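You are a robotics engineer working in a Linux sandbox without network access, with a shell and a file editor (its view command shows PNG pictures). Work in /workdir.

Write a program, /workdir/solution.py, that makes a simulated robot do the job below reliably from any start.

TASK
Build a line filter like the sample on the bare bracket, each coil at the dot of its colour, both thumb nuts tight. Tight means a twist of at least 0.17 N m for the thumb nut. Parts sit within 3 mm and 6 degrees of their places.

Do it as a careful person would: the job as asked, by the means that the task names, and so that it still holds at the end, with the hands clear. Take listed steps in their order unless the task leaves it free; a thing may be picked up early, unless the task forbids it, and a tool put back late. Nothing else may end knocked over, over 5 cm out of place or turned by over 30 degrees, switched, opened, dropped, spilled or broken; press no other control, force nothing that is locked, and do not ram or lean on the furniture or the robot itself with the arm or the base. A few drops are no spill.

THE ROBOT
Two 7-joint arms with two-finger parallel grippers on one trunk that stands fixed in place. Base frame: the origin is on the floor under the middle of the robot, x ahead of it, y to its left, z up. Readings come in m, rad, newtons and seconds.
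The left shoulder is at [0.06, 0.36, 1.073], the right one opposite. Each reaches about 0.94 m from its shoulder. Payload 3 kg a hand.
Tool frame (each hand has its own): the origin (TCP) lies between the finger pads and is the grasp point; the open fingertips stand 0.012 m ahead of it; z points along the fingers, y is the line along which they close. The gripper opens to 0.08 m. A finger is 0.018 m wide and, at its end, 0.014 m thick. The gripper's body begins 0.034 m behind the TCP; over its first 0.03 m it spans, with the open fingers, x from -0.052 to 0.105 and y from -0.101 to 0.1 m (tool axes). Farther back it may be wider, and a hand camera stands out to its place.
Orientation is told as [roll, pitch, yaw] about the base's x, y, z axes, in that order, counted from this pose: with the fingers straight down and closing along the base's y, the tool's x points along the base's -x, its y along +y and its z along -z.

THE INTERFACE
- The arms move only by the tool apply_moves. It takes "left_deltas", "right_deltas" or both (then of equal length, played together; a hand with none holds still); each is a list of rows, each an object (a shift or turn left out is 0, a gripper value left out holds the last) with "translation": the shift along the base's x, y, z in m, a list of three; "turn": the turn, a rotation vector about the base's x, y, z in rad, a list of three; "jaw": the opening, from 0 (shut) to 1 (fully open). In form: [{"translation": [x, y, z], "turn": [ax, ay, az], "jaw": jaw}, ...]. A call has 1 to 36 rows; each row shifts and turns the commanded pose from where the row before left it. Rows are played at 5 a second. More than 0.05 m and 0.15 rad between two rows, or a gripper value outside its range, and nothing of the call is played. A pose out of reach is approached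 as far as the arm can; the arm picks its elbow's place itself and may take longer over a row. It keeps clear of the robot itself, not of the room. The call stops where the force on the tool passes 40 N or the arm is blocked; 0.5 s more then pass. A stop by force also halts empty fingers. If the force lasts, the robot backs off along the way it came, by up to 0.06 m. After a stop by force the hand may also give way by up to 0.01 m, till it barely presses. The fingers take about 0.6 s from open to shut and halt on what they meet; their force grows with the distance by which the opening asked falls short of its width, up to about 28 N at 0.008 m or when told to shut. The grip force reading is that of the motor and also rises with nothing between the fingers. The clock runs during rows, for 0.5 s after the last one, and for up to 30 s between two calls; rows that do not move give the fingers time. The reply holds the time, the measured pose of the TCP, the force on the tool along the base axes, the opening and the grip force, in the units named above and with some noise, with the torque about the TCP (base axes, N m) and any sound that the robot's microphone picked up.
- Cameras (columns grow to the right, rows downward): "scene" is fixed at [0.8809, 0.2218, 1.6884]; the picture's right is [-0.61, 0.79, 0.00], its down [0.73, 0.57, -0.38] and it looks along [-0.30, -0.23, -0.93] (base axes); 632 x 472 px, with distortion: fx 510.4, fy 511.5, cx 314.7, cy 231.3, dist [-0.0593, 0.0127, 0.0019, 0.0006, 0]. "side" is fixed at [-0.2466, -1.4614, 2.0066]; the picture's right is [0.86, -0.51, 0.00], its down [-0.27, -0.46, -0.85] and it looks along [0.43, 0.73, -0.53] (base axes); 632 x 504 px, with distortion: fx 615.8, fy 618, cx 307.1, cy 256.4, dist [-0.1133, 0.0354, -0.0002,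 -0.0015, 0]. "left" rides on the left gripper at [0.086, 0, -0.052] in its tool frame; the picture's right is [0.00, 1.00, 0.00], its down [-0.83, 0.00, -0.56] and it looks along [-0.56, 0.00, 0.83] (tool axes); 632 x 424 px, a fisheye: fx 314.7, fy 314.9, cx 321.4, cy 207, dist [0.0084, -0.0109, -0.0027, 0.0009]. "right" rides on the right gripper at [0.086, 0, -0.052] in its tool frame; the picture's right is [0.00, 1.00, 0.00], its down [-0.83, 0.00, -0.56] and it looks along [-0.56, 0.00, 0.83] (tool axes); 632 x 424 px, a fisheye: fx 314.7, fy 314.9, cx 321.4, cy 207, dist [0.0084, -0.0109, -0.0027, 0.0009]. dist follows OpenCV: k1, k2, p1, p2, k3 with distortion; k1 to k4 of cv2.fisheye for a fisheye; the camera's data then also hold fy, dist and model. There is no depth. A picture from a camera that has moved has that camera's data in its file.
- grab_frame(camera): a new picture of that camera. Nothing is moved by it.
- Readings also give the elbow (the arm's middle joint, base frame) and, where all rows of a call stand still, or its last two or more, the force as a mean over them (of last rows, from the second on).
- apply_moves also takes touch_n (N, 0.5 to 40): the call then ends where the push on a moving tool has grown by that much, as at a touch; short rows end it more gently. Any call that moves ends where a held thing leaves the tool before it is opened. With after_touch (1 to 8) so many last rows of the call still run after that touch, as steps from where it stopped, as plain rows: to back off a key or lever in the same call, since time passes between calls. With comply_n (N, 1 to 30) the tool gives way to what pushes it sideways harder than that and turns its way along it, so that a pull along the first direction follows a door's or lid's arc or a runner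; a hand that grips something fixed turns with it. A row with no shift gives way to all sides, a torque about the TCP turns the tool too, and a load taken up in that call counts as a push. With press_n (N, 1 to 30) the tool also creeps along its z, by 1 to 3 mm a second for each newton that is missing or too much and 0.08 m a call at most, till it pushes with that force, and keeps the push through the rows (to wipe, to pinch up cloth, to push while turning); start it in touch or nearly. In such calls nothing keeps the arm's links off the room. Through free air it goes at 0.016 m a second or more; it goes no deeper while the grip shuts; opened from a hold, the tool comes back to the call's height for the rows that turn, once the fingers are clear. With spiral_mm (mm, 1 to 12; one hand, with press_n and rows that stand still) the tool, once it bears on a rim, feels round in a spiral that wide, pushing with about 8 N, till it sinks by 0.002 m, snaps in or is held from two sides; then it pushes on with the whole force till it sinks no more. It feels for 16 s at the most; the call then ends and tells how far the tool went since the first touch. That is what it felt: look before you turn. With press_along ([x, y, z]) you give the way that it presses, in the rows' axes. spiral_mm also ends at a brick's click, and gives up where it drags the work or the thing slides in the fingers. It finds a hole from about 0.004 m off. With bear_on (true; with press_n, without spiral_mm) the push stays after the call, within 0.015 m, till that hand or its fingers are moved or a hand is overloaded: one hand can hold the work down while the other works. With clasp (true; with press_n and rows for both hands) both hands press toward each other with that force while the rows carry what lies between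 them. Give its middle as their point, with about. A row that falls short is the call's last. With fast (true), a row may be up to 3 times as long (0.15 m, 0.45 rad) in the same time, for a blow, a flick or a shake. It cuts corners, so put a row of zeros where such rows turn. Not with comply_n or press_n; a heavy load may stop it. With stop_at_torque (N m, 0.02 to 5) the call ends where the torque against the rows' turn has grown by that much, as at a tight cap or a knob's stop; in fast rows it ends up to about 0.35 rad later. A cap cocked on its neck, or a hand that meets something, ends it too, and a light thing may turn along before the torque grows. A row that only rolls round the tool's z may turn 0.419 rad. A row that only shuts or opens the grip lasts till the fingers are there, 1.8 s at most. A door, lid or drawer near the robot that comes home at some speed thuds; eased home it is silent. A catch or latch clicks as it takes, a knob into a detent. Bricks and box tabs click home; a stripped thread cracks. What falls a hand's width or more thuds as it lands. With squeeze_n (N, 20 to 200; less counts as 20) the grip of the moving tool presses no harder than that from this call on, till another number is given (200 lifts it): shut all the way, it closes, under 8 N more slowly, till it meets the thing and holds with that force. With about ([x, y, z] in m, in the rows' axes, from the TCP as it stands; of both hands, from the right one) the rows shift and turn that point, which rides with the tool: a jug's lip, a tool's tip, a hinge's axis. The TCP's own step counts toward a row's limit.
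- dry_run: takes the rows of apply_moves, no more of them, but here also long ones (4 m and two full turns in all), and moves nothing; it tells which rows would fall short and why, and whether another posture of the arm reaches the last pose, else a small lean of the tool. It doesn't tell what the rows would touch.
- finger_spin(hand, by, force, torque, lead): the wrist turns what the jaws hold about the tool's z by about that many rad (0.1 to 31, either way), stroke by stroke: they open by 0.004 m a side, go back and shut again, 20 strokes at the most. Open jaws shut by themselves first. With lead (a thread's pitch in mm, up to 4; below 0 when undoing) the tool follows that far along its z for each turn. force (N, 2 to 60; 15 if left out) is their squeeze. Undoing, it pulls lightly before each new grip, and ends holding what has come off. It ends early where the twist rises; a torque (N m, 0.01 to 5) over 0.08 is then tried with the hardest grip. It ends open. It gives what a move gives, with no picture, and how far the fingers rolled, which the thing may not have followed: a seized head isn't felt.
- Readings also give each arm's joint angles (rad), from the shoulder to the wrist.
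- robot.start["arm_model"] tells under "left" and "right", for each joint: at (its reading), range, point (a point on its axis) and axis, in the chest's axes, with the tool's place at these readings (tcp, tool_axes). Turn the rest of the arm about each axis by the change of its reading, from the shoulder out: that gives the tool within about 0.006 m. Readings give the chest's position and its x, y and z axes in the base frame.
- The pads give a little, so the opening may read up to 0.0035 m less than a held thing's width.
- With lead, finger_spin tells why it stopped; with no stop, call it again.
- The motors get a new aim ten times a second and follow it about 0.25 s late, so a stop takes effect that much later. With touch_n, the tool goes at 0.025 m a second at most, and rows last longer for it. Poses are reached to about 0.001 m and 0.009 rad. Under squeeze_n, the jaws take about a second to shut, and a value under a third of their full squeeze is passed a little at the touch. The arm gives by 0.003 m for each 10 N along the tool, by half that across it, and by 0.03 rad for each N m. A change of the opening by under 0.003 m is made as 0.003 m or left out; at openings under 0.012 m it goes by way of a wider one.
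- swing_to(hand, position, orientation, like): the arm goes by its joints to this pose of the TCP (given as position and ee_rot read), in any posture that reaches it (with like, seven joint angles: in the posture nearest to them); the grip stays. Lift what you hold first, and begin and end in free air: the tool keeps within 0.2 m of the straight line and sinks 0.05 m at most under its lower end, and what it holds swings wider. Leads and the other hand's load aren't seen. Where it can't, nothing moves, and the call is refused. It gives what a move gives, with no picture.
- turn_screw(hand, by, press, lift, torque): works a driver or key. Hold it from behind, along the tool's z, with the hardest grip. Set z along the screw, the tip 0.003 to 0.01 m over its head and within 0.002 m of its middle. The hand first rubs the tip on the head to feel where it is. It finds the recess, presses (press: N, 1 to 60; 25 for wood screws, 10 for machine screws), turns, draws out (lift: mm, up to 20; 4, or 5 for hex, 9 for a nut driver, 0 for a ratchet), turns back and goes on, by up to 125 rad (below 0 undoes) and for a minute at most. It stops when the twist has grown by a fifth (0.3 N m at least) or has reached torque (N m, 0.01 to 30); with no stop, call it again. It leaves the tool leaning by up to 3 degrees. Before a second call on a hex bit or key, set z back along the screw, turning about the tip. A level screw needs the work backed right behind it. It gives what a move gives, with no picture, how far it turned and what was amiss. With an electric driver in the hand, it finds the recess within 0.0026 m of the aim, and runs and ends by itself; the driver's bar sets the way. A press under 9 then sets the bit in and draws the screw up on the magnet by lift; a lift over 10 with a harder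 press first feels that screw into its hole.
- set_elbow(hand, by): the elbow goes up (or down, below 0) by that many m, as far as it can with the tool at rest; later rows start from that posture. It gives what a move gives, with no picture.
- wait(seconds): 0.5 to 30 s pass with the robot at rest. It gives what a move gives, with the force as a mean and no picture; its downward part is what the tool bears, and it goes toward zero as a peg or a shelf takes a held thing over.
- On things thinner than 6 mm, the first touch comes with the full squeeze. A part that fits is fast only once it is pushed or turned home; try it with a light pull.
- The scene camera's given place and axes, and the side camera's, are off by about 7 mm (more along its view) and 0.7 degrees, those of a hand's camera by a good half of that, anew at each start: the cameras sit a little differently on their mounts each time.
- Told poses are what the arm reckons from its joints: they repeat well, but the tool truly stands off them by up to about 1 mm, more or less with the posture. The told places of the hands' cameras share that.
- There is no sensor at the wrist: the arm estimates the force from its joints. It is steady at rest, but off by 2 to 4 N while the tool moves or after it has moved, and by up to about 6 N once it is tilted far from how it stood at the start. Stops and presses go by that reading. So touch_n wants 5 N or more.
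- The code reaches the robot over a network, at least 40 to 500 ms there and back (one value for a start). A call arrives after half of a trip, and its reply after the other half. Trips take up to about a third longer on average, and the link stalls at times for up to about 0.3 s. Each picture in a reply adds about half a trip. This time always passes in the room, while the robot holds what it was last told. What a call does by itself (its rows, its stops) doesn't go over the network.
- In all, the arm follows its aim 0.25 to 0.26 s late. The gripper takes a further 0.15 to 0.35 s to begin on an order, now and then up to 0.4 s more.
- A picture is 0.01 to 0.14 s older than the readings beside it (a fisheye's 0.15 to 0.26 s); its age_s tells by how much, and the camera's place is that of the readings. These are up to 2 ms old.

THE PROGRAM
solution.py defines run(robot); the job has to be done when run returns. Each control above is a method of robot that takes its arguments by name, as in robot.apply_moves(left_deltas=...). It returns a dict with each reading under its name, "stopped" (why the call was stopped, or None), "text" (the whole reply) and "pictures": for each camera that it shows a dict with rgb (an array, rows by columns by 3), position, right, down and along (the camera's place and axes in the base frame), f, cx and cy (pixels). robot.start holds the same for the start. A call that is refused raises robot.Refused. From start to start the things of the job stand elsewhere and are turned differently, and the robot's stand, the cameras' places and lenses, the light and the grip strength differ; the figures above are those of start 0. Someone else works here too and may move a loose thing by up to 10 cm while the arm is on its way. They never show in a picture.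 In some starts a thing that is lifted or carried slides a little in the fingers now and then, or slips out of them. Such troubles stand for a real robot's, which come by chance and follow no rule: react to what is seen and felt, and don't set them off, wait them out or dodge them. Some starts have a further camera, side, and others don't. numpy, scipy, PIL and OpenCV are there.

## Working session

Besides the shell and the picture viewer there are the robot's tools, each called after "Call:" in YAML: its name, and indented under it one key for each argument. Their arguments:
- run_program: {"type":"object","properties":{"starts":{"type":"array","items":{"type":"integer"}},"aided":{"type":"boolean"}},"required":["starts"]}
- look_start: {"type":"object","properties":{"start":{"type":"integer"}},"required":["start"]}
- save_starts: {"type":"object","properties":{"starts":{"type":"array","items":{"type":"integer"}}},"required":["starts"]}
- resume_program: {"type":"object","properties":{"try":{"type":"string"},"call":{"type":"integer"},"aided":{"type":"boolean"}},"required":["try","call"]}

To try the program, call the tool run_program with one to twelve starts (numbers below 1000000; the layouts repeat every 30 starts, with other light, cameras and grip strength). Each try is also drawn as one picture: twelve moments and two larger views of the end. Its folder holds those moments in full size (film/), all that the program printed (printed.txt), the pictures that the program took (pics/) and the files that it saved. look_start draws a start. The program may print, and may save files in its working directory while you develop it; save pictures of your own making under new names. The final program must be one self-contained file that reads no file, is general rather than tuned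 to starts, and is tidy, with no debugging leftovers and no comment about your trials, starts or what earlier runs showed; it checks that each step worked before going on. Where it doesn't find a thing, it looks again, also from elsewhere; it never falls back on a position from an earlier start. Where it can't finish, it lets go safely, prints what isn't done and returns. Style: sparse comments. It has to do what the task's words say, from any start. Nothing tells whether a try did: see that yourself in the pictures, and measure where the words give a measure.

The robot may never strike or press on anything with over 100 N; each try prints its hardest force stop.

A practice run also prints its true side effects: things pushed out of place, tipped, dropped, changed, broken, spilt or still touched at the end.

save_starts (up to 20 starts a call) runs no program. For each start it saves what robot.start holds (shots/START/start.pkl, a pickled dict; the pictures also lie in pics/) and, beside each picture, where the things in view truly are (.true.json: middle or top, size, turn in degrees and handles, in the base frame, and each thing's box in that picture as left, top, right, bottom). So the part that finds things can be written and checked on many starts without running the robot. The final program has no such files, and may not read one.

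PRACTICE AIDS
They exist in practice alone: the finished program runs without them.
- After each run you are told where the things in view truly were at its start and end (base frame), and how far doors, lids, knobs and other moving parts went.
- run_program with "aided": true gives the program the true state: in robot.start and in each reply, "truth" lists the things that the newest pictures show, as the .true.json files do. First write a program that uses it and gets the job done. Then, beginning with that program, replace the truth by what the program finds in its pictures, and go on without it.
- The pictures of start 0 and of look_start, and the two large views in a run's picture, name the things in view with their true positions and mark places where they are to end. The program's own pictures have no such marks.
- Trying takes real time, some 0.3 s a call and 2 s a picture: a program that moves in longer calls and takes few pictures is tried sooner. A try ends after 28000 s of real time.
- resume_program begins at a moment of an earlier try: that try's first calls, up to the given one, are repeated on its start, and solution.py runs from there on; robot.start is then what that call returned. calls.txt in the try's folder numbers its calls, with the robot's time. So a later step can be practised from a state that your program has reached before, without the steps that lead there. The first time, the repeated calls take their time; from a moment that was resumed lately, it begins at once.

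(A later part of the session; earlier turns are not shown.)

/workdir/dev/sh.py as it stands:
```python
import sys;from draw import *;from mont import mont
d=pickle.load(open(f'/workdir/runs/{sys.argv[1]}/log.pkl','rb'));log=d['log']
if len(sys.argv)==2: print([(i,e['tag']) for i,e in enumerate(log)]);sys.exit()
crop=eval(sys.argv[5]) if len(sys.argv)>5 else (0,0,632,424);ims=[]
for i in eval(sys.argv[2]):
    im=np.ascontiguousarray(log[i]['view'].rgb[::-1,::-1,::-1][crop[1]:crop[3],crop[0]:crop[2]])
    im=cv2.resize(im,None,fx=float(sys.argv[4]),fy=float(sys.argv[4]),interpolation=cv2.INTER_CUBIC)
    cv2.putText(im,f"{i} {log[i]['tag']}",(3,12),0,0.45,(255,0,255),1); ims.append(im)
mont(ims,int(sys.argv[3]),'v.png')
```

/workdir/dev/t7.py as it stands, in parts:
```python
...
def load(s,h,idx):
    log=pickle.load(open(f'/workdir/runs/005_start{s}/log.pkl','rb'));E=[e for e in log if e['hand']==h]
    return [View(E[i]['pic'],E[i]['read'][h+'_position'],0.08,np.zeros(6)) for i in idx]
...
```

```bash
cd /workdir; awk '/PICK first nut/{p=1} p' runs/024_start2/trace.txt | grep -v "feel_in\|lower\|gap" | sed 's/ \+/ /g' | cut -c1-150; cd dev; python3 - <<'E'
import pickle,sys,main
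d=pickle.load(open('/workdir/runs/024_start2/log.pkl','rb'))
for i,e in enumerate(d['log']):
    if i>50: print(i,[(t['name'][:5],t['centre'][:2],t['yaw']) for t in e['truth'] if ('nut' in t['name'] and t['centre'][2]>.8) or 'bracket' in t['name']])
E
```

```text
[268 487s] PICK first nut left cost 0.4 at [ 0. -0. 15.] w 0.024 lean 0 tilt 0 open 36 from [ 0.573 -0.087 0.76 ]
[271 492s] #51 refit first nut True [-0.1 0.4 0.5][ 0. -0. 0.] [ 0.86 79. ] 
[279 504s] #52 load [-0.2 -0. -0.3] [-0.1 0.2 0. ] [ 0.78 55. ]
[279 504s] #52 refit bracket True [ 1.1 1.4 -0.1][-0. -0. -0.5] [ 0.68 264. ] 
[289 515s] #53 refit first nut True [0.9 0.7 0.2][ 0. -0. 0.] [ 0.73 79. ] inB [-52.1 -0.7 94.4][ -0. -0. -180.]
[292 582s] finger_spin fingers rolled: 17.628 strokes: 7
[294 583s] #54 refit first nut True [-0.1 -0.8 0. ][-0. -0. -0.] [ 0.79 78. ] inB [-51.9 0.1 92.2][ 0. -0. 180.]
[298 647s] finger_spin fingers rolled: 15.533 strokes: 6
[300 648s] #55 refit first nut True [-0.2 0.2 0.1][-0. -0. 0.] [ 0.8 78. ] inB [-51.7 -0.1 90.3][ -0. 0. -180.]
[305 688s] STOP finger_spin the twist at the wrist rose to the torque asked for
[305 688s] finger_spin fingers rolled: 4.904 strokes: 4
[307 689s] #56 refit first nut True [-0.2 -0.7 -0.5][ 0. -0. 0.] [ 0.8 79. ] inB [-51.5 0.5 89.2][ -0. -0. -180.]
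[311 694s] #57 refit first nut True [-0.6 0.6 0.9][0. 0. 0.] [ 0.77 78. ] inB [-50.9 -0.1 90.1][ -0. -0. -180.]
[336 716s] TWIST 0.418
[339 720s] #58 refit first nut True [-1. -2.5 -0.2][ 0. 0. -0.] [ 0.8 78. ] inB [-49.9 2.4 89.9][ -0. 0. 180.]
[365 743s] TWIST 0.49
[366 745s] PICK second nut right cost 0.4 at [ 0. 0. 15.] w 0.024 lean 0 tilt 0 open 36 from [0.585 0.041 0.76 ]
[370 754s] #59 refit second nut True [ 0. -0.2 0.3][-0. -0. -0.] [ 0.83 79. ] 
[378 768s] #60 load [ 0.2 -0. -0.3] [ 0. 0.6 -0. ] [ 0.77 55. ]
[378 768s] #60 refit bracket True [ 1.1 -1.5 -0.2][ 0. 0. -5.4] [ 0.84 94. ] 
[386 776s] #61 refit second nut True [-0.5 0.1 0.2][-0. 0. 0.] [ 0.8 79. ] inB [51. 0.4 94.4][ -0. 0. -45.]
[390 846s] finger_spin fingers rolled: 19.897 strokes: 7
[392 847s] #62 refit second nut True [ 0. 0.2 -0.3][-0. -0. 0.] [ 0.87 79. ] inB [51.1 0.5 91.5][ -0. -0. -45.]
[394 911s] finger_spin fingers rolled: 15.708 strokes: 6
[396 912s] #63 refit second nut True [-0. 0.2 -0. ][-0. -0. -0.] [ 0.86 79. ] inB [51.3 0.7 89.4][ -0. -0. -45.]
[399 941s] STOP finger_spin the twist at the wrist rose to the torque asked for
[399 941s] finger_spin fingers rolled: 2.583 strokes: 3
[401 942s] #64 refit second nut True [0.4 0.4 0.5][ 0. -0. 0.] [ 0.81 78. ] inB [51.9 0.7 89.6][ -0. -0. -45.]
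[405 948s] #65 refit second nut True [-0.3 -0.4 -0.2][ 0. 0. -0.] [ 0.82 79. ] inB [51.4 0.6 89.5][ -0. -0. -45.]
[430 970s] TWIST 0.442
[433 974s] #66 refit second nut True [ 0.3 -0.1 -0.2][-0. 0. -0.] [ 0.81 79. ] inB [51.5 0.3 89.2][ -0. -0. -45.]
[458 998s] TWIST 0.321
51 [('filte', [0.623, 0.17], -178.0)]
52 [('filte', [0.623, 0.17], -178.0), ('thumb', [0.684, 0.125], -97.0)]
53 [('filte', [0.623, 0.171], -178.0), ('thumb', [0.674, 0.173], -98.0)]
54 [('filte', [0.623, 0.171], -178.0), ('thumb', [0.674, 0.173], -32.0)]
55 [('filte', [0.623, 0.17], -178.0), ('thumb', [0.674, 0.172], 149.0)]
56 [('filte', [0.623, 0.17], -178.0), ('thumb', [0.674, 0.172], -129.0)]
57 [('filte', [0.623, 0.17], -178.0), ('thumb', [0.674, 0.172], -129.0)]
58 [('filte', [0.622, 0.171], 179.0), ('thumb', [0.673, 0.17], -152.0)]
59 [('filte', [0.622, 0.17], 176.0), ('thumb', [0.672, 0.167], -158.0)]
60 [('filte', [0.622, 0.17], 176.0), ('thumb', [0.672, 0.167], -158.0), ('thumb', [0.543, 0.127], 45.0)]
61 [('filte', [0.621, 0.17], 176.0), ('thumb', [0.672, 0.167], -158.0), ('thumb', [0.57, 0.174], 40.0)]
62 [('filte', [0.621, 0.171], 176.0), ('thumb', [0.672, 0.167], -158.0), ('thumb', [0.57, 0.174], -21.0)]
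63 [('filte', [0.621, 0.171], 176.0), ('thumb', [0.672, 0.167], -158.0), ('thumb', [0.57, 0.174], 159.0)]
64 [('filte', [0.621, 0.171], 176.0), ('thumb', [0.672, 0.167], -157.0), ('thumb', [0.57, 0.174], 14.0)]
65 [('filte', [0.621, 0.171], 176.0), ('thumb', [0.672, 0.167], -157.0), ('thumb', [0.57, 0.174], 14.0)]
66 [('filte', [0.621, 0.171], 176.0), ('thumb', [0.672, 0.167], -158.0), ('thumb', [0.57, 0.174], -6.0)]
```

```bash
cd /workdir; awk '/\[189 /{p=1} p' runs/024_start7/trace.txt | sed 's/ \+/ /g; s/np.float64//g' | cut -c1-250 | head -16; echo; awk '/\[198 /{p=1} p' runs/024_start12/trace.txt | sed 's/ \+/ /g; s/np.float64//g' | cut -c1-200 | grep -v "feel_in" | head -60; cd dev;  python3 - <<'E'
import pickle,sys,main
d=pickle.load(open('/workdir/runs/024_start12/log.pkl','rb'))
for i,e in enumerate(d['log']):
    if 33<i<66: print(i,e['tag'][:8],[(t['centre'],t['yaw'],t['tilt']) for t in e['truth'] if ('nut' in t['name'] and abs(t['centre'][1]+.086)>.003)])
E
python3 sh.py 024_start12 42,43,45,46,47,49,58,59 4 1.0 "(160,0,476,330)"
```

```text
[189 359s] LOCATE True 5s cpu [(True, (0.7599)), (True, (0.7601))] -1.0 sample:[811, -185, 760] bracket:[679, 55, 760] first nut:[653, -76, 760] second nut:[636, -163, 760] strap:[807, 54, 760] yoke:[681, -114, 771]up[0. 1. 0.]
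[189 359s] PICK yoke right cost 0.6 at [ 0. 2. 14.] w 0.062 lean 0 tilt 0 open 74 from [ 0.681 -0.114 0.771]
[193 386s] #36 refit yoke True [ 0.1 0.2 -0.2][0. 0.1 0. ] [ 0.82 129. ] 
[198 394s] gap 0.0614
[198 394s] SETDOWN yoke [ 710.5 -130.7 771. ][ 57.1 -85.5 -85.5] lean 0
[201 401s] set_down stop [ 0.9 0.3 16.1]
[201 401s] TROUBLE something lies where the yoke was to be set down
[203 404s] SETDOWN yoke [ 710.5 -186.7 771. ][ 57. -85.6 -85.6] lean 0
[206 409s] set_down stop [ 0.1 -0.9 16.3]
[206 409s] TROUBLE something lies where the yoke was to be set down
[208 411s] SETDOWN yoke [ 710.5 -242.7 771. ][ 57. -85.6 -85.6] lean 0
[211 416s] set_down stop [ 0.5 -0.1 16.2]
[211 416s] TROUBLE something lies where the yoke was to be set down
[213 418s] SETDOWN yoke [ 654.5 -242.7 771. ][ 57.1 -85.6 -85.6] lean 0
[216 423s] set_down stop [-0.2 0.7 16.3]
[216 423s] TROUBLE something lies where the yoke was to be set down

[198 350s] #32 refit bracket True [ 0.2 -0. 0. ][-0. 0. -0.1] [ 0.73 175. ] 
[198 350s] #32 refit strap True [0.7 0.3 0.1][-0. -0. -0.2] [ 0.76 95. ] inB [-0.7 -0.3 80.1][ 0. -0. 179.8]
[198 350s] PICK first nut right cost 0.4 at [ 0. 0. 15.] w 0.024 lean 0 tilt 0 open 36 from [ 0.72 -0.152 0.76 ]
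[202 360s] #33 refit first nut True [-0.3 -0.3 0.3][-0. 0. -0.] [ 0.88 78. ] 
[207 367s] gap 0.0217
[208 368s] STOP apply_moves stopped in row 4 (right hand): the held thing left the tool; the commanded pose is now the measured one
[208 368s] TROUBLE the first nut slipped out of the fingers
[238 424s] LOCATE True 2s cpu [(True, (0.7596)), (True, (0.7599))] -1.0 sample:[855, -123, 760] bracket:[721, 113, 760] first nut:[687, -120, 760] second nut:[702, -86, 760]
[238 424s] PICK first nut right cost 0.4 at [ 0. 0. 14.] w 0.024 lean 0 tilt 0 open 36 from [ 0.687 -0.12 0.76 ]
[241 432s] #42 refit first nut True [-1.2 -2.5 -0.1][-0. 0. 0.] [ 0.63 78. ] 
[246 440s] gap 0.0222
[249 444s] #43 load [0.6 0.1 1.6] [-0. 2.6 0. ] [ 0.6 52. ]
[249 444s] #43 refit bracket True [-1. -0.4 0.4][ 0. -0. 0.] [ 0.66 292. ] 
[259 455s] lower free [0. 0. 2.8]
[261 457s] lower free [0. 0. 2.8]
[263 459s] lower free [0. 0. 2.2]
[265 461s] OFF None [ -1.4 -1.3 -10.8] [-0.004 0.001 -0.004] spare [0.0088 1.8774] q [0.517, 1.115, -0.007, 0.819, -0.005, 1.166, 0.202] F [-0.9, -1.3, 0.1]
[268 464s] #44 load [ 0.6 -0.2 -1. ] [-0. 2.4 -0. ] [ 0.51 52. ]
[268 464s] #44 refit bracket True [ 0.3 -0.6 -0. ][0. 0. 0.] [ 0.72 281. ] 
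[285 482s] lower free [0. 0. 2.9]
[287 485s] lower stop [0. 0. 2.8]
[289 487s] lower free [0. 0. 3.1]
[291 489s] OFF None [-0.4 -1. -4.2] [-0.002 0.001 0.001] spare [0.0177 1.8759] q [0.517, 1.052, -0.005, 0.929, -0.016, 1.075, 0.204] F [-1.2, -1.2, -1.4]
[294 491s] #45 load [-0.2 -0. -0.2] [ 0.1 -0.4 -0. ] [ 0.55 52. ]
[294 491s] #45 refit bracket True [-0.1 0. 0. ][ 0. -0. 0.] [ 0.73 284. ] 
[327 526s] lower free [0. 0. 2.5]
[329 528s] lower free [ 0. 0. -5.1]
[332 530s] #46 refit first nut True [-2. -2.4 -5.9][ 0. 0. -0.] [ 0.49 78. ] inB [51.5 -3.1 88.3][ 0. 0. 45.]
[335 595s] finger_spin fingers rolled: 17.279 strokes: 7
[337 596s] #47 refit first nut True [ 1.6 1.9 -0.8][0. 0. 0.] [ 0.72 69. ] inB [51.3 -0.6 85.3][ 0. 0. 45.]
[340 658s] finger_spin fingers rolled: 15.708 strokes: 6
[342 659s] #48 refit first nut True [0.9 0. 2.2][ 0. 0. -0.] [ 0.73 71. ] inB [52. 0.1 85.5][ 0. 0. 45.]
[345 678s] STOP finger_spin the grip shut on nothing
[345 678s] finger_spin fingers rolled: 0.0 strokes: 0
[347 679s] #49 refit first nut False [-0. 0. 0.][-0. -0. -0.] [-0. 56.] inB [52. 0.1 85.5][ 0. 0. 45.]
[347 679s] TROUBLE the first nut is not seen on its stud
[377 732s] LOCATE True 5s cpu [(True, (0.7596)), (True, (0.7599))] -1.0 sample:[854, -123, 760] bracket:[714, 117, 760] first nut:[709, 65, 849] second nut:[702, -86, 760]
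[377 732s] PICK first nut left cost 0.4 at [ 0. 0. 14.] w 0.024 lean 0 tilt 0 open 36 from [0.709 0.065 0.849]
[380 745s] #58 refit first nut True [-4.6 4.9 -0. ][-0. -0. 0.] [ 0.57 78. ] inB [47.7 1.7 88.9][-0. -0. 0.]
[385 752s] gap 0.0217
[388 755s] #59 load [ 0.4 -0.2 0.8] [0. 2.9 0. ] [ 0.63 52. ]
[388 755s] #59 refit bracket True [-0.9 -1.1 -0.5][ 0. 0. -0.3] [ 0.66 225. ] 
[389 757s] STOP apply_moves stopped in row 4 (left hand): the held thing left the tool; the commanded pose is now the measured one
[389 757s] TROUBLE the first nut slipped out of the fingers
[419 810s] LOCATE False 5s cpu [(True, (0.7596)), (True, (0.7599))] -1.0 sample:[855, -123, 760] bracket:[714, 117, 760] first nut:[931, 437, 773]up[-0. 0. -1.] second nut:[702, -86, 760]
[445 862s] LOCATE False 8s cpu [(True, (0.7596)), (True, (0.7599))] -1.0 sample:[855, -123, 760] bracket:[713, 118, 760] first nut:[931, 437, 773]up[-0. 0. -1.] second nut:[702, -86, 760]
[471 914s] LOCATE False 11s cpu [(True, (0.7596)), (True, (0.7599))] -1.0 sample:[855, -123, 760] bracket:[713, 118, 760] first nut:[931, 440, 773]up[-0. 0. -1.] second nut:[702, -86, 760]
[471 914s] DRAG first nut left 40 0 [-0.09 -0.008 -0. ]
[474 950s] #84 refit first nut False [0. 0. 0.][ 0. 0. -0.] [ 0.06 58. ] inB [-330.9 204.9 13.1][124.7 129.8 0. ]
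[474 950s] TROUBLE the first nut is not where it was
[504 1004s] LOCATE False 5s cpu [(True, (0.7596)), (True, (0.7599))] -1.0 sample:[855, -123, 760] bracket:[714, 117, 760] first nut:None second nut:[702, -86, 760]
[530 1056s] LOCATE False 9s cpu [(True, (0.7596)), (True, (0.7599))] -1.0 sample:[855, -123, 760] bracket:[713, 118, 760] first nut:None second nut:[702, -86, 760]
[556 1111s] LOCATE False 17s cpu [(True, (0.7596)), (True, (0.7599))] -1.0 sample:[855, -123, 760] bracket:[713, 118, 760] first nut:None second nut:[702, -86, 760]
[556 1111s] TROUBLE the first nut is not to be found
[584 1178s] LOCATE False 8s cpu [(True, (0.7596)), (True, (0.7599))] -1.0 sample:[855, -123, 760] bracket:[714, 117, 760] first nut:None second nut:[702, -86, 760]
[597 1211s] OFF None [ 0.7 2.2 -2.1] [-0.002 -0.002 -0. ] spare [0.3919 2.4456] q [-1.0, -0.473, 0.635, 2.669, 0.356, 0.895, -0.649] F [-1.3, 0.6, -1.1]
[611 1235s] LOCATE False 14s cpu [(True, (0.7596)), (True, (0.7599))] -1.0 sample:[855, -123, 760] bracket:[713, 118, 760] first nut:None second nut:[702, -86, 760]
[637 1296s] LOCATE False 15s cpu [(True, (0.7596)), (True, (0.7599))] -1.0 sample:[855, -123, 760] bracket:[713, 118, 760] first nut:None second nut:[702, -86, 760]
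[637 1296s] TROUBLE the first nut is not to be found
[665 1364s] LOCATE False 5s cpu [(True, (0.7596)), (True, (0.7599))] -1.0 sample:[854, -123, 760] bracket:[714, 117, 760] first nut:None second nut:[702, -86, 760]
34 survey  [([0.687, -0.12, 0.766], -46.0, 180)]
35 survey  [([0.687, -0.12, 0.766], -46.0, 180)]
36 survey  [([0.687, -0.12, 0.766], -46.0, 180)]
37 survey  [([0.687, -0.12, 0.766], -46.0, 180)]
38 survey  [([0.687, -0.12, 0.766], -46.0, 180)]
39 survey  [([0.687, -0.12, 0.766], -46.0, 180)]
40 survey  [([0.687, -0.12, 0.766], -46.0, 180)]
41 survey  [([0.687, -0.12, 0.766], -46.0, 180)]
42 look_at  [([0.687, -0.12, 0.766], -46.0, 180)]
43 look_at_ [([0.711, 0.107, 0.876], -96.0, 180)]
44 look_at_ [([0.766, 0.036, 0.879], -95.0, 177)]
45 look_at_ [([0.766, 0.035, 0.879], -95.0, 179)]
46 centre_o [([0.723, 0.063, 0.856], -95.0, 180)]
47 centre_o [([0.722, 0.063, 0.856], -5.0, 180)]
48 centre_o [([0.722, 0.062, 0.856], 175.0, 180)]
49 centre_o [([0.711, 0.067, 0.856], -137.0, 180)]
50 survey  [([0.711, 0.067, 0.856], -137.0, 180)]
51 survey  [([0.711, 0.067, 0.856], -137.0, 180)]
52 survey  [([0.711, 0.067, 0.856], -137.0, 180)]
53 survey  [([0.711, 0.067, 0.856], -137.0, 180)]
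54 survey  [([0.711, 0.067, 0.856], -137.0, 180)]
55 survey  [([0.711, 0.067, 0.856], -137.0, 180)]
56 survey  [([0.711, 0.067, 0.856], -137.0, 180)]
57 survey  [([0.711, 0.067, 0.856], -137.0, 180)]
58 look_at  [([0.711, 0.067, 0.856], -137.0, 180)]
59 look_at_ [([0.705, 0.116, 0.878], -130.0, 180)]
60 survey  [([0.709, 0.161, 0.861], -126.0, 145)]
61 survey  [([0.709, 0.161, 0.861], -126.0, 145)]
62 survey  [([0.709, 0.161, 0.861], -126.0, 145)]
63 survey  [([0.709, 0.161, 0.861], -126.0, 145)]
64 survey  [([0.709, 0.161, 0.861], -126.0, 145)]
65 survey  [([0.709, 0.161, 0.861], -126.0, 145)]
```

View /workdir/dev/v.png

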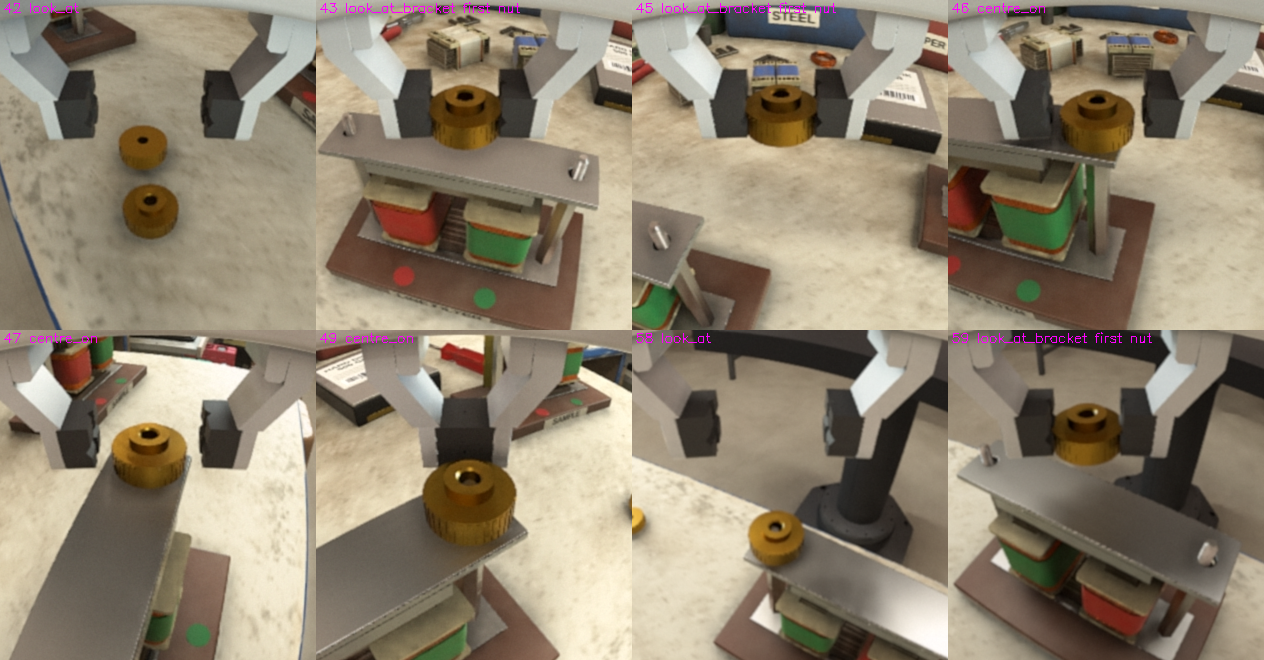

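```bash
cd /workdir/dev; python3 - <<'E'
import cv2,numpy as np
a=cv2.imread('/workdir/runs/024_start7/film.png')[600:,640:]
import pickle,main
d=pickle.load(open('/workdir/runs/024_start12/log.pkl','rb'))['log']
d7=pickle.load(open('/workdir/runs/024_start7/log.pkl','rb'))['log']
f=lambda v:cv2.resize(np.ascontiguousarray(v.rgb[::-1,::-1,::-1]),(640,400))
cv2.imwrite('v.png',np.vstack([np.hstack([a,f(d7[36]['view'])]),np.hstack([f(d[60]['view']),f(d[62]['view'])])]))
E
```

```text
(no output)
```

View /workdir/dev/v.png

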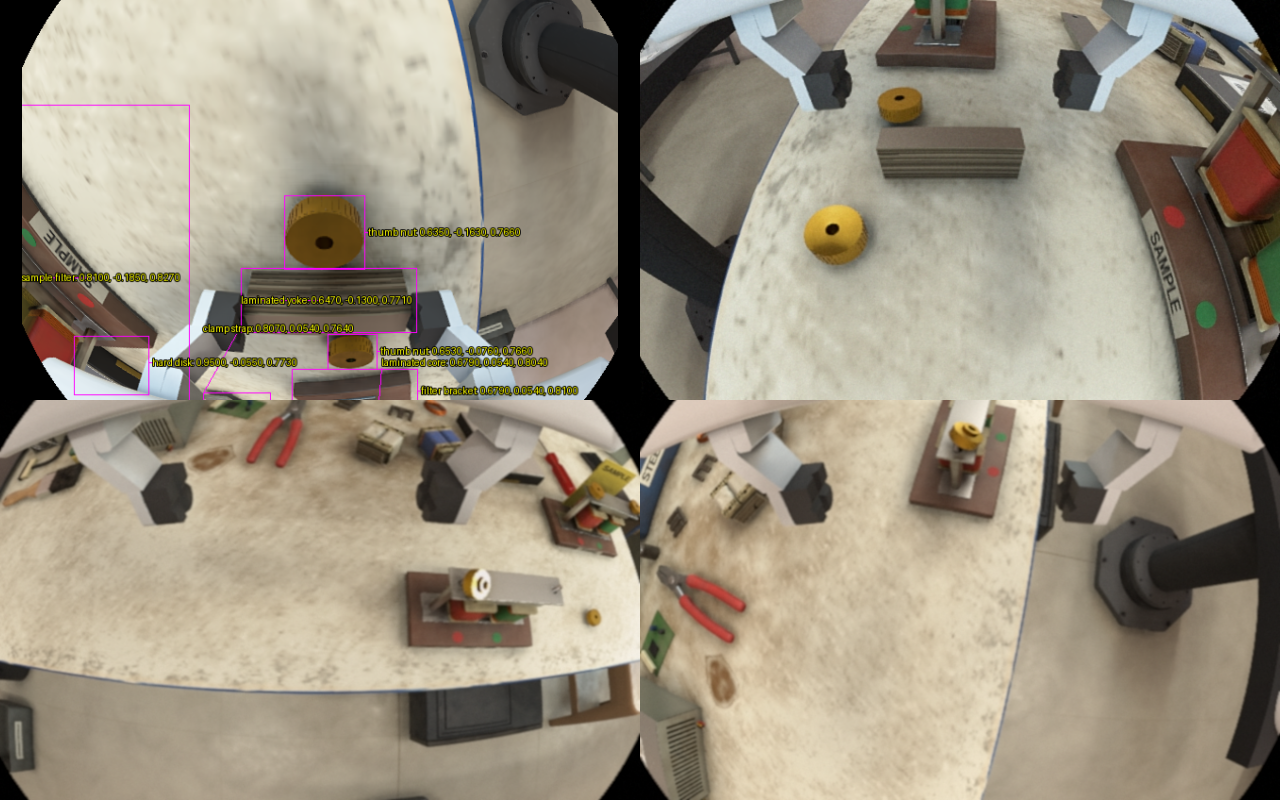

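```bash
cd /workdir/dev; ls; wc -l src/*
```

```text
__pycache__
a.txt
b.txt
base.py
build.sh
cam.py
data.py
dims.py
dims2.py
draw.py
geo.py
lab.py
main.py
mont.py
mounts.pkl
mounts2.pkl
mounts3.pkl
ortho.py
sh.py
show.py
sol_aided1.py
sol_full.py
src
src_old1
su.py
t1.py
t10.py
t11.py
t12.py
t13.py
t14.py
t15.py
t16.py
t17.py
t18.py
t19.py
t2.py
t20.py
t21.py
t22.py
t23.py
t24.py
t3.py
t4.py
t5.py
t6.py
t7.py
t8.py
t9.py
truth.py
v.png
v2.png
wrap.py
   69 src/10_geometry.py
  194 src/20_shapes.py
   58 src/25_things.py
  264 src/30_vision.py
  108 src/35_finding.py
  154 src/40_hand.py
  175 src/50_plan.py
  507 src/60_job.py
 1529 total
```

```bash
cd /workdir/dev; cat src/00* src/10* src/20* src/25* 2>/dev/null
```

```text
"""Builds a line filter on the bare bracket: core, coils, yoke, clamp strap, thumb nuts."""
import copy
import itertools
from collections import namedtuple

import cv2
import numpy as np
from numpy.linalg import inv, norm
from scipy.fft import fft2, ifft2
from scipy.ndimage import distance_transform_edt, maximum_filter, maximum_filter1d
from scipy.optimize import least_squares
from scipy.spatial.transform import Rotation

MM = 1e-3
DEG = np.pi / 180
BENCH = 0.76
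X, Y, Z = np.eye(3)
DOWN = np.diag([-1.0, 1.0, -1.0])


class Trouble(Exception):
    """A step did not work."""


# ---------------------------------------------------------------- poses

def pose(p=(0, 0, 0), turn=(0, 0, 0)):
    """A 4 x 4 pose from a place and a rotation matrix or vector."""
    T = np.eye(4)
    T[:3, :3] = turn if np.ndim(turn) == 2 else Rotation.from_rotvec(turn).as_matrix()
    T[:3, 3] = p
    return T


def apply(T, points):
    return np.asarray(points) @ T[:3, :3].T + T[:3, 3]


def shifted(T, by):
    return pose(by) @ T


def rotvec(R):
    return Rotation.from_matrix(R[:3, :3]).as_rotvec()


def wrap(angle, period=2 * np.pi):
    return (angle + period / 2) % period - period / 2


def yaw_of(T):
    return np.arctan2(T[1, 0], T[0, 0])


def tool_axes(heading, lean=(0, 0, 0)):
    """Fingers down, turned by heading about the vertical and then leant over."""
    return (Rotation.from_rotvec(lean) * Rotation.from_rotvec(heading * Z)).as_matrix() @ DOWN


def lean_of(T):
    return np.arccos(np.clip(-T[2, 2], -1, 1))


def heading_and_lean(T):
    axis = np.cross(-Z, T[:3, 2])
    lean = axis / max(norm(axis), 1e-9) * lean_of(T)
    return yaw_of(Rotation.from_rotvec(-lean).as_matrix() @ T[:3, :3] @ DOWN), lean


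# ---------------------------------------------------------------- shapes (drawn in mm)

def rect(width, depth, x=0.0, y=0.0):
    return np.array([[-1, -1], [1, -1], [1, 1], [-1, 1]]) * [width / 2, depth / 2] + [x, y]


def ring(radius, x=0.0, y=0.0, corners=24):
    a = np.arange(corners) * 2 * np.pi / corners
    return np.stack([x + radius * np.cos(a), y + radius * np.sin(a)], 1)


class Shape:
    """Upright convex prisms, with points sampled along their edges and over their faces."""

    def __init__(self):
        self.solids, self.barrels = [], []
        self.edges = np.zeros((0, 6))
        self.skin = np.zeros((0, 3))
        self.tones = np.zeros(0, str)

    def line(self, a, b, step=2.0):
        a, b = np.array(a, float), np.array(b, float)
        count = max(1, round(norm(b - a) / step))
        points = a + np.outer((np.arange(count) + 0.5) / count, b - a)
        along = np.tile((b - a) / norm(b - a), (count, 1))
        self.edges = np.vstack([self.edges, np.hstack([points * MM, along])])

    def loop(self, outline, z, step=2.0):
        for a, b in zip(outline, np.roll(outline, -1, 0)):
            self.line([*a, z], [*b, z], step)

    def solid(self, outline, z0, z1, tone=''):
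        side = np.roll(outline, -1, 0) - outline
        normals = np.stack([side[:, 1], -side[:, 0], 0 * side[:, 0]], 1) / norm(side, axis=1)[:, None]
        offsets = (normals[:, :2] * outline).sum(1)
        self.solids.append((np.vstack([normals, Z, -Z]), np.r_[offsets, z1, -z0] * MM))

        def spread(lo, hi):
            return np.linspace(lo, hi, int((hi - lo) / 4) + 2)

        rim = np.vstack([a + np.outer(spread(0, norm(d))[:-1], d / norm(d)) for a, d in zip(outline, side)])
        grid = np.array(list(itertools.product(*map(spread, outline.min(0), outline.max(0)))))
        grid = grid[(grid @ normals[:, :2].T < offsets - 1).all(1)]
        layers = [(rim, z) for z in spread(z0, z1)] + [(grid, z0), (grid, z1)]
        skin = np.vstack([np.c_[points, np.full(len(points), z)] for points, z in layers])
        self.skin = np.vstack([self.skin, skin * MM])
        self.tones = np.r_[self.tones, [tone] * len(skin)]

    def prism(self, outline, z0, z1, tone='', step=2.0):
        self.solid(outline, z0, z1, tone)
        self.loop(outline, z0, step)
        self.loop(outline, z1, step)
        for corner in outline:
            self.line([*corner, z0], [*corner, z1], step)

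    def barrel(self, radius, x, z0, z1, tone=''):
        self.solid(ring(radius, x), z0, z1, tone)
        self.barrels.append(np.array([radius, x, z0, z1]) * MM)

    def outline(self, eye):
        """Edge points and directions, with the flanks of round parts as seen from eye."""
        edges = [self.edges]
        for radius, x, z0, z1 in self.barrels:
            toward = np.arctan2(eye[1], eye[0] - x)
            aside = np.arccos(min(radius / np.hypot(eye[0] - x, eye[1]), 1))
            for a in (toward - aside, toward + aside):
                edges += [[x + radius * np.cos(a), radius * np.sin(a), z, *Z]
                          for z in np.arange(z0 + 1.5 * MM, z1 - MM, 2 * MM)]
        return np.vstack(edges)

    def contains(self, points):
        return np.any([(points @ normals.T < offsets).all(1) for normals, offsets in self.solids], 0)

    def hides(self, points, eye, grow=-0.08 * MM):
        hidden = np.zeros(len(points), bool)
        for normals, offsets in self.solids:
            rate = normals @ (eye - points).T
            at = (offsets[:, None] + grow - normals @ points.T) / np.where(abs(rate) < 1e-12, 1e-12, rate)
            entering = rate < -1e-12
            hidden |= np.where(entering, at, 0).max(0).clip(0) < np.where(entering, 1, at).min(0).clip(None, 1)
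        return hidden


SEAT_Z = 16
STUD_X = 51.2
STUD_TOP = 99.4
LEG_X = 24
DOT_Y = -32


def bracket_shape():
    s = Shape()
    s.prism(rect(150.3, 84.2), 0, 12.8, 'board', 4)
    s.solid(rect(124, 32), 13, 15.7)
    s.loop(rect(124.2, 31.9), 15.7, 4)
    s.loop(rect(65.6, 25.5), 20.6, 4)
    for k in (-1, 1):
        s.solid(rect(69, 1.8, 0, k * 13.7), SEAT_Z, 20.5)
        s.solid(rect(1.8, 29, k * 33.8, 0), SEAT_Z, 20.5)
        s.prism(ring(5.05, 0, k * STUD_X, 6)[::-1, ::-1], 15.7, 85.5, step=5)
        s.barrel(2.5, k * STUD_X, 85.5, STUD_TOP - 1)
        s.loop(ring(1.5, k * STUD_X, 0, 8), STUD_TOP)
        s.loop(ring(6, k * LEG_X, DOT_Y, 16), 14)
    return s


def core_shape():
    s = Shape()
    s.solid(rect(62, 22), 0, 14, 'iron')
    s.loop(rect(62.2, 22), 0)
    s.loop(rect(34, 22), 14)
    for k in (-1, 1):
        s.solid(rect(14, 22, k * LEG_X), 0, 56, 'iron')
        s.loop(rect(14.1, 22, k * 24.07), 56)
        for y in (-11, 11):
            s.line([k * 31, y, 0], [k * 31, y, 56])
            s.line([k * 17, y, 14], [k * 17, y, 56])
    return s


def coil_shape(colour):
    s = Shape()
    s.solid(rect(30, 38), 7, 33, colour)
    s.solid(rect(30, 38), 1.5, 38.5)
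    for z0, z1, face in ((0, 1.5, 0), (38.5, 40, 40)):
        s.solid(rect(32, 40), z0, z1)
        s.loop(rect(15, 23), face, 1.2)
        for k in (-1, 1):
            s.line([k * 16.1, -17, face], [k * 16.1, 17, face])
            s.line([-13, k * 20.1, face], [13, k * 20.1, face])
    return s


def yoke_shape():
    s = Shape()
    s.prism(rect(62.25, 22), 0, 14, 'iron')
    return s


def strap_shape():
    s = Shape()
    s.solid(rect(122, 29), 6, 9, 'steel')
    s.loop(rect(122.35, 29), 9, 3)
    for k in (-1, 1):
        s.solid(rect(72, 2, 0, k * 13.5), 0, 6, 'steel')
        s.line([-36, k * 14.5, 0], [36, k * 14.5, 0], 4)
        s.loop(ring(3.3, k * STUD_X, 0, 20), 9)
    return s


def nut_shape():
    s = Shape()
    s.barrel(12.1, 0, 4.2, 13, 'brass')
    s.solid(ring(6), 0, 4.2, 'brass')
    s.loop(ring(12.2, corners=36), 4.2)
    s.loop(ring(12.2, corners=36), 13)
    s.loop(ring(2.8, corners=16), 13)
    return s


def finger_shape(gap):
    s = Shape()
    for k in (-1, 1):
        s.solid(rect(20, 15, 0, k * (gap / MM / 2 + 7.5)), -7, 11)
        s.solid(rect(22, 27, 0, k * (gap / MM / 2 + 13.5)), -37, -7)
    return s


def pad_shape(gap):
    """The sharp edges of the black finger pads."""
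    s = Shape()
    for k in (-1, 1):
        y = k * gap / MM / 2
        s.line([9, y + k * 9.52, -3.4], [9, y + k * 9.52, 7.3], 1)
        s.line([7, y + k * 9.0, -5.4], [-7, y + k * 9.0, -5.4], 1.4)
        s.line([-9, y + k * 7.5, -5.6], [-9, y + k * 3.5, -5.6], 0.8)
        s.line([9, y + k * 7.5, 9.4], [9, y + k * 3.5, 9.4], 0.8)
    return s


def sample_shape():
    s = bracket_shape()
    s.solid(rect(62, 22), SEAT_Z, 86)
    for x in (-LEG_X, LEG_X):
        s.solid(rect(32, 40, x), 30, 70)
    s.solid(rect(122, 29), 86, 89)
    s.loop(rect(80, 29), 89, 4)
    for x in (-STUD_X, STUD_X):
        s.barrel(12, x, 93.5, 102, 'brass')
        s.loop(ring(12, x), 102)
    s.solid(rect(82, 14, 0, 31), 14, 135)
    return s


class Thing:
    """A shape with its pose.

    grips: (point in mm, closing direction, width in mm); twins: the turns that leave it the same;
    falls: the turns that lay it on its other sides.
    """

    def __init__(self, name, shape, grips=(), twins=(), falls=()):
        self.name, self.shape = name, shape
        self.round = 'nut' in name
        self.middle = (shape.skin.min(0) + shape.skin.max(0)) / 2
        self.radius = norm(shape.skin - self.middle, axis=1).max()
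        self.twins = [pose(self.middle) @ pose(turn=np.multiply(turn, DEG)) @ pose(-self.middle)
                      for turn in (0 * Z, *twins)]
        self.rests = [self.laid(pose(turn=np.multiply(turn, DEG)), 0 * Z) for turn in (0 * Z, *falls)]
        self.grips = []
        for (point, axis, width), S in itertools.product(grips, self.twins):
            point, axis = apply(S, np.multiply(point, MM)), S[:3, :3] @ axis
            if not any(np.allclose(point, p) and abs(axis @ a) > 0.999 for p, a, _ in self.grips):
                self.grips.append((point, axis, width * MM))
        self.T = None

    def cloud(self, T=None):
        return apply(self.T if T is None else T, self.shape.skin)

    def frame(self, T):
        return pose(apply(T, self.middle))

    def spins(self, T):
        """Whether a turn about the vertical makes no difference."""
        return self.round and abs(T[2, 2]) > 0.9

    def laid(self, T, spot):
        """The pose turned like T that stands on the spot."""
        return shifted(T, spot - np.r_[apply(T, self.middle)[:2], self.cloud(T)[:, 2].min()])


def make_things():
    half_turns = [180 * Z, 180 * X, 180 * Y]
    coil = dict(grips=[((0, 0, 40), Y, 40), ((0, 0, 40), X, 32), ((12, 0, 36), Y, 40), ((0, 15, 36), X, 32)],
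                twins=half_turns, falls=[90 * X, 90 * Y])
    nut = dict(grips=[((0, 0, 14.5), Y, 24)], twins=[a * Z for a in range(15, 360, 15)], falls=[180 * X, 90 * X])
    things = [
        Thing('sample', sample_shape()),
        Thing('bracket', bracket_shape()),
        Thing('red coil', coil_shape('red'), **coil),
        Thing('green coil', coil_shape('green'), **coil),
        Thing('first nut', nut_shape(), **nut),
        Thing('second nut', nut_shape(), **nut),
        Thing('core', core_shape(), twins=[180 * Z], falls=[90 * X, 90 * Y, 180 * X],
              grips=[((22.5, 0, 52), Y, 22), ((0, 0, 50), X, 62), ((0, 8, 44), X, 62), ((25, 0, 6), Y, 22)]),
        Thing('strap', strap_shape(), twins=[180 * Z], falls=[180 * X],
              grips=[((x, 0, 13), Y, 29) for x in (0, 26, 50)]),
        Thing('yoke', yoke_shape(), twins=half_turns, falls=[90 * X, 90 * Y],
              grips=[((0, 0, 14), Y, 22), ((18, 0, 14), Y, 22), ((0, 0, 14), X, 62), ((0, 10, 15), X, 62)])]
    return {thing.name: thing for thing in things}
```

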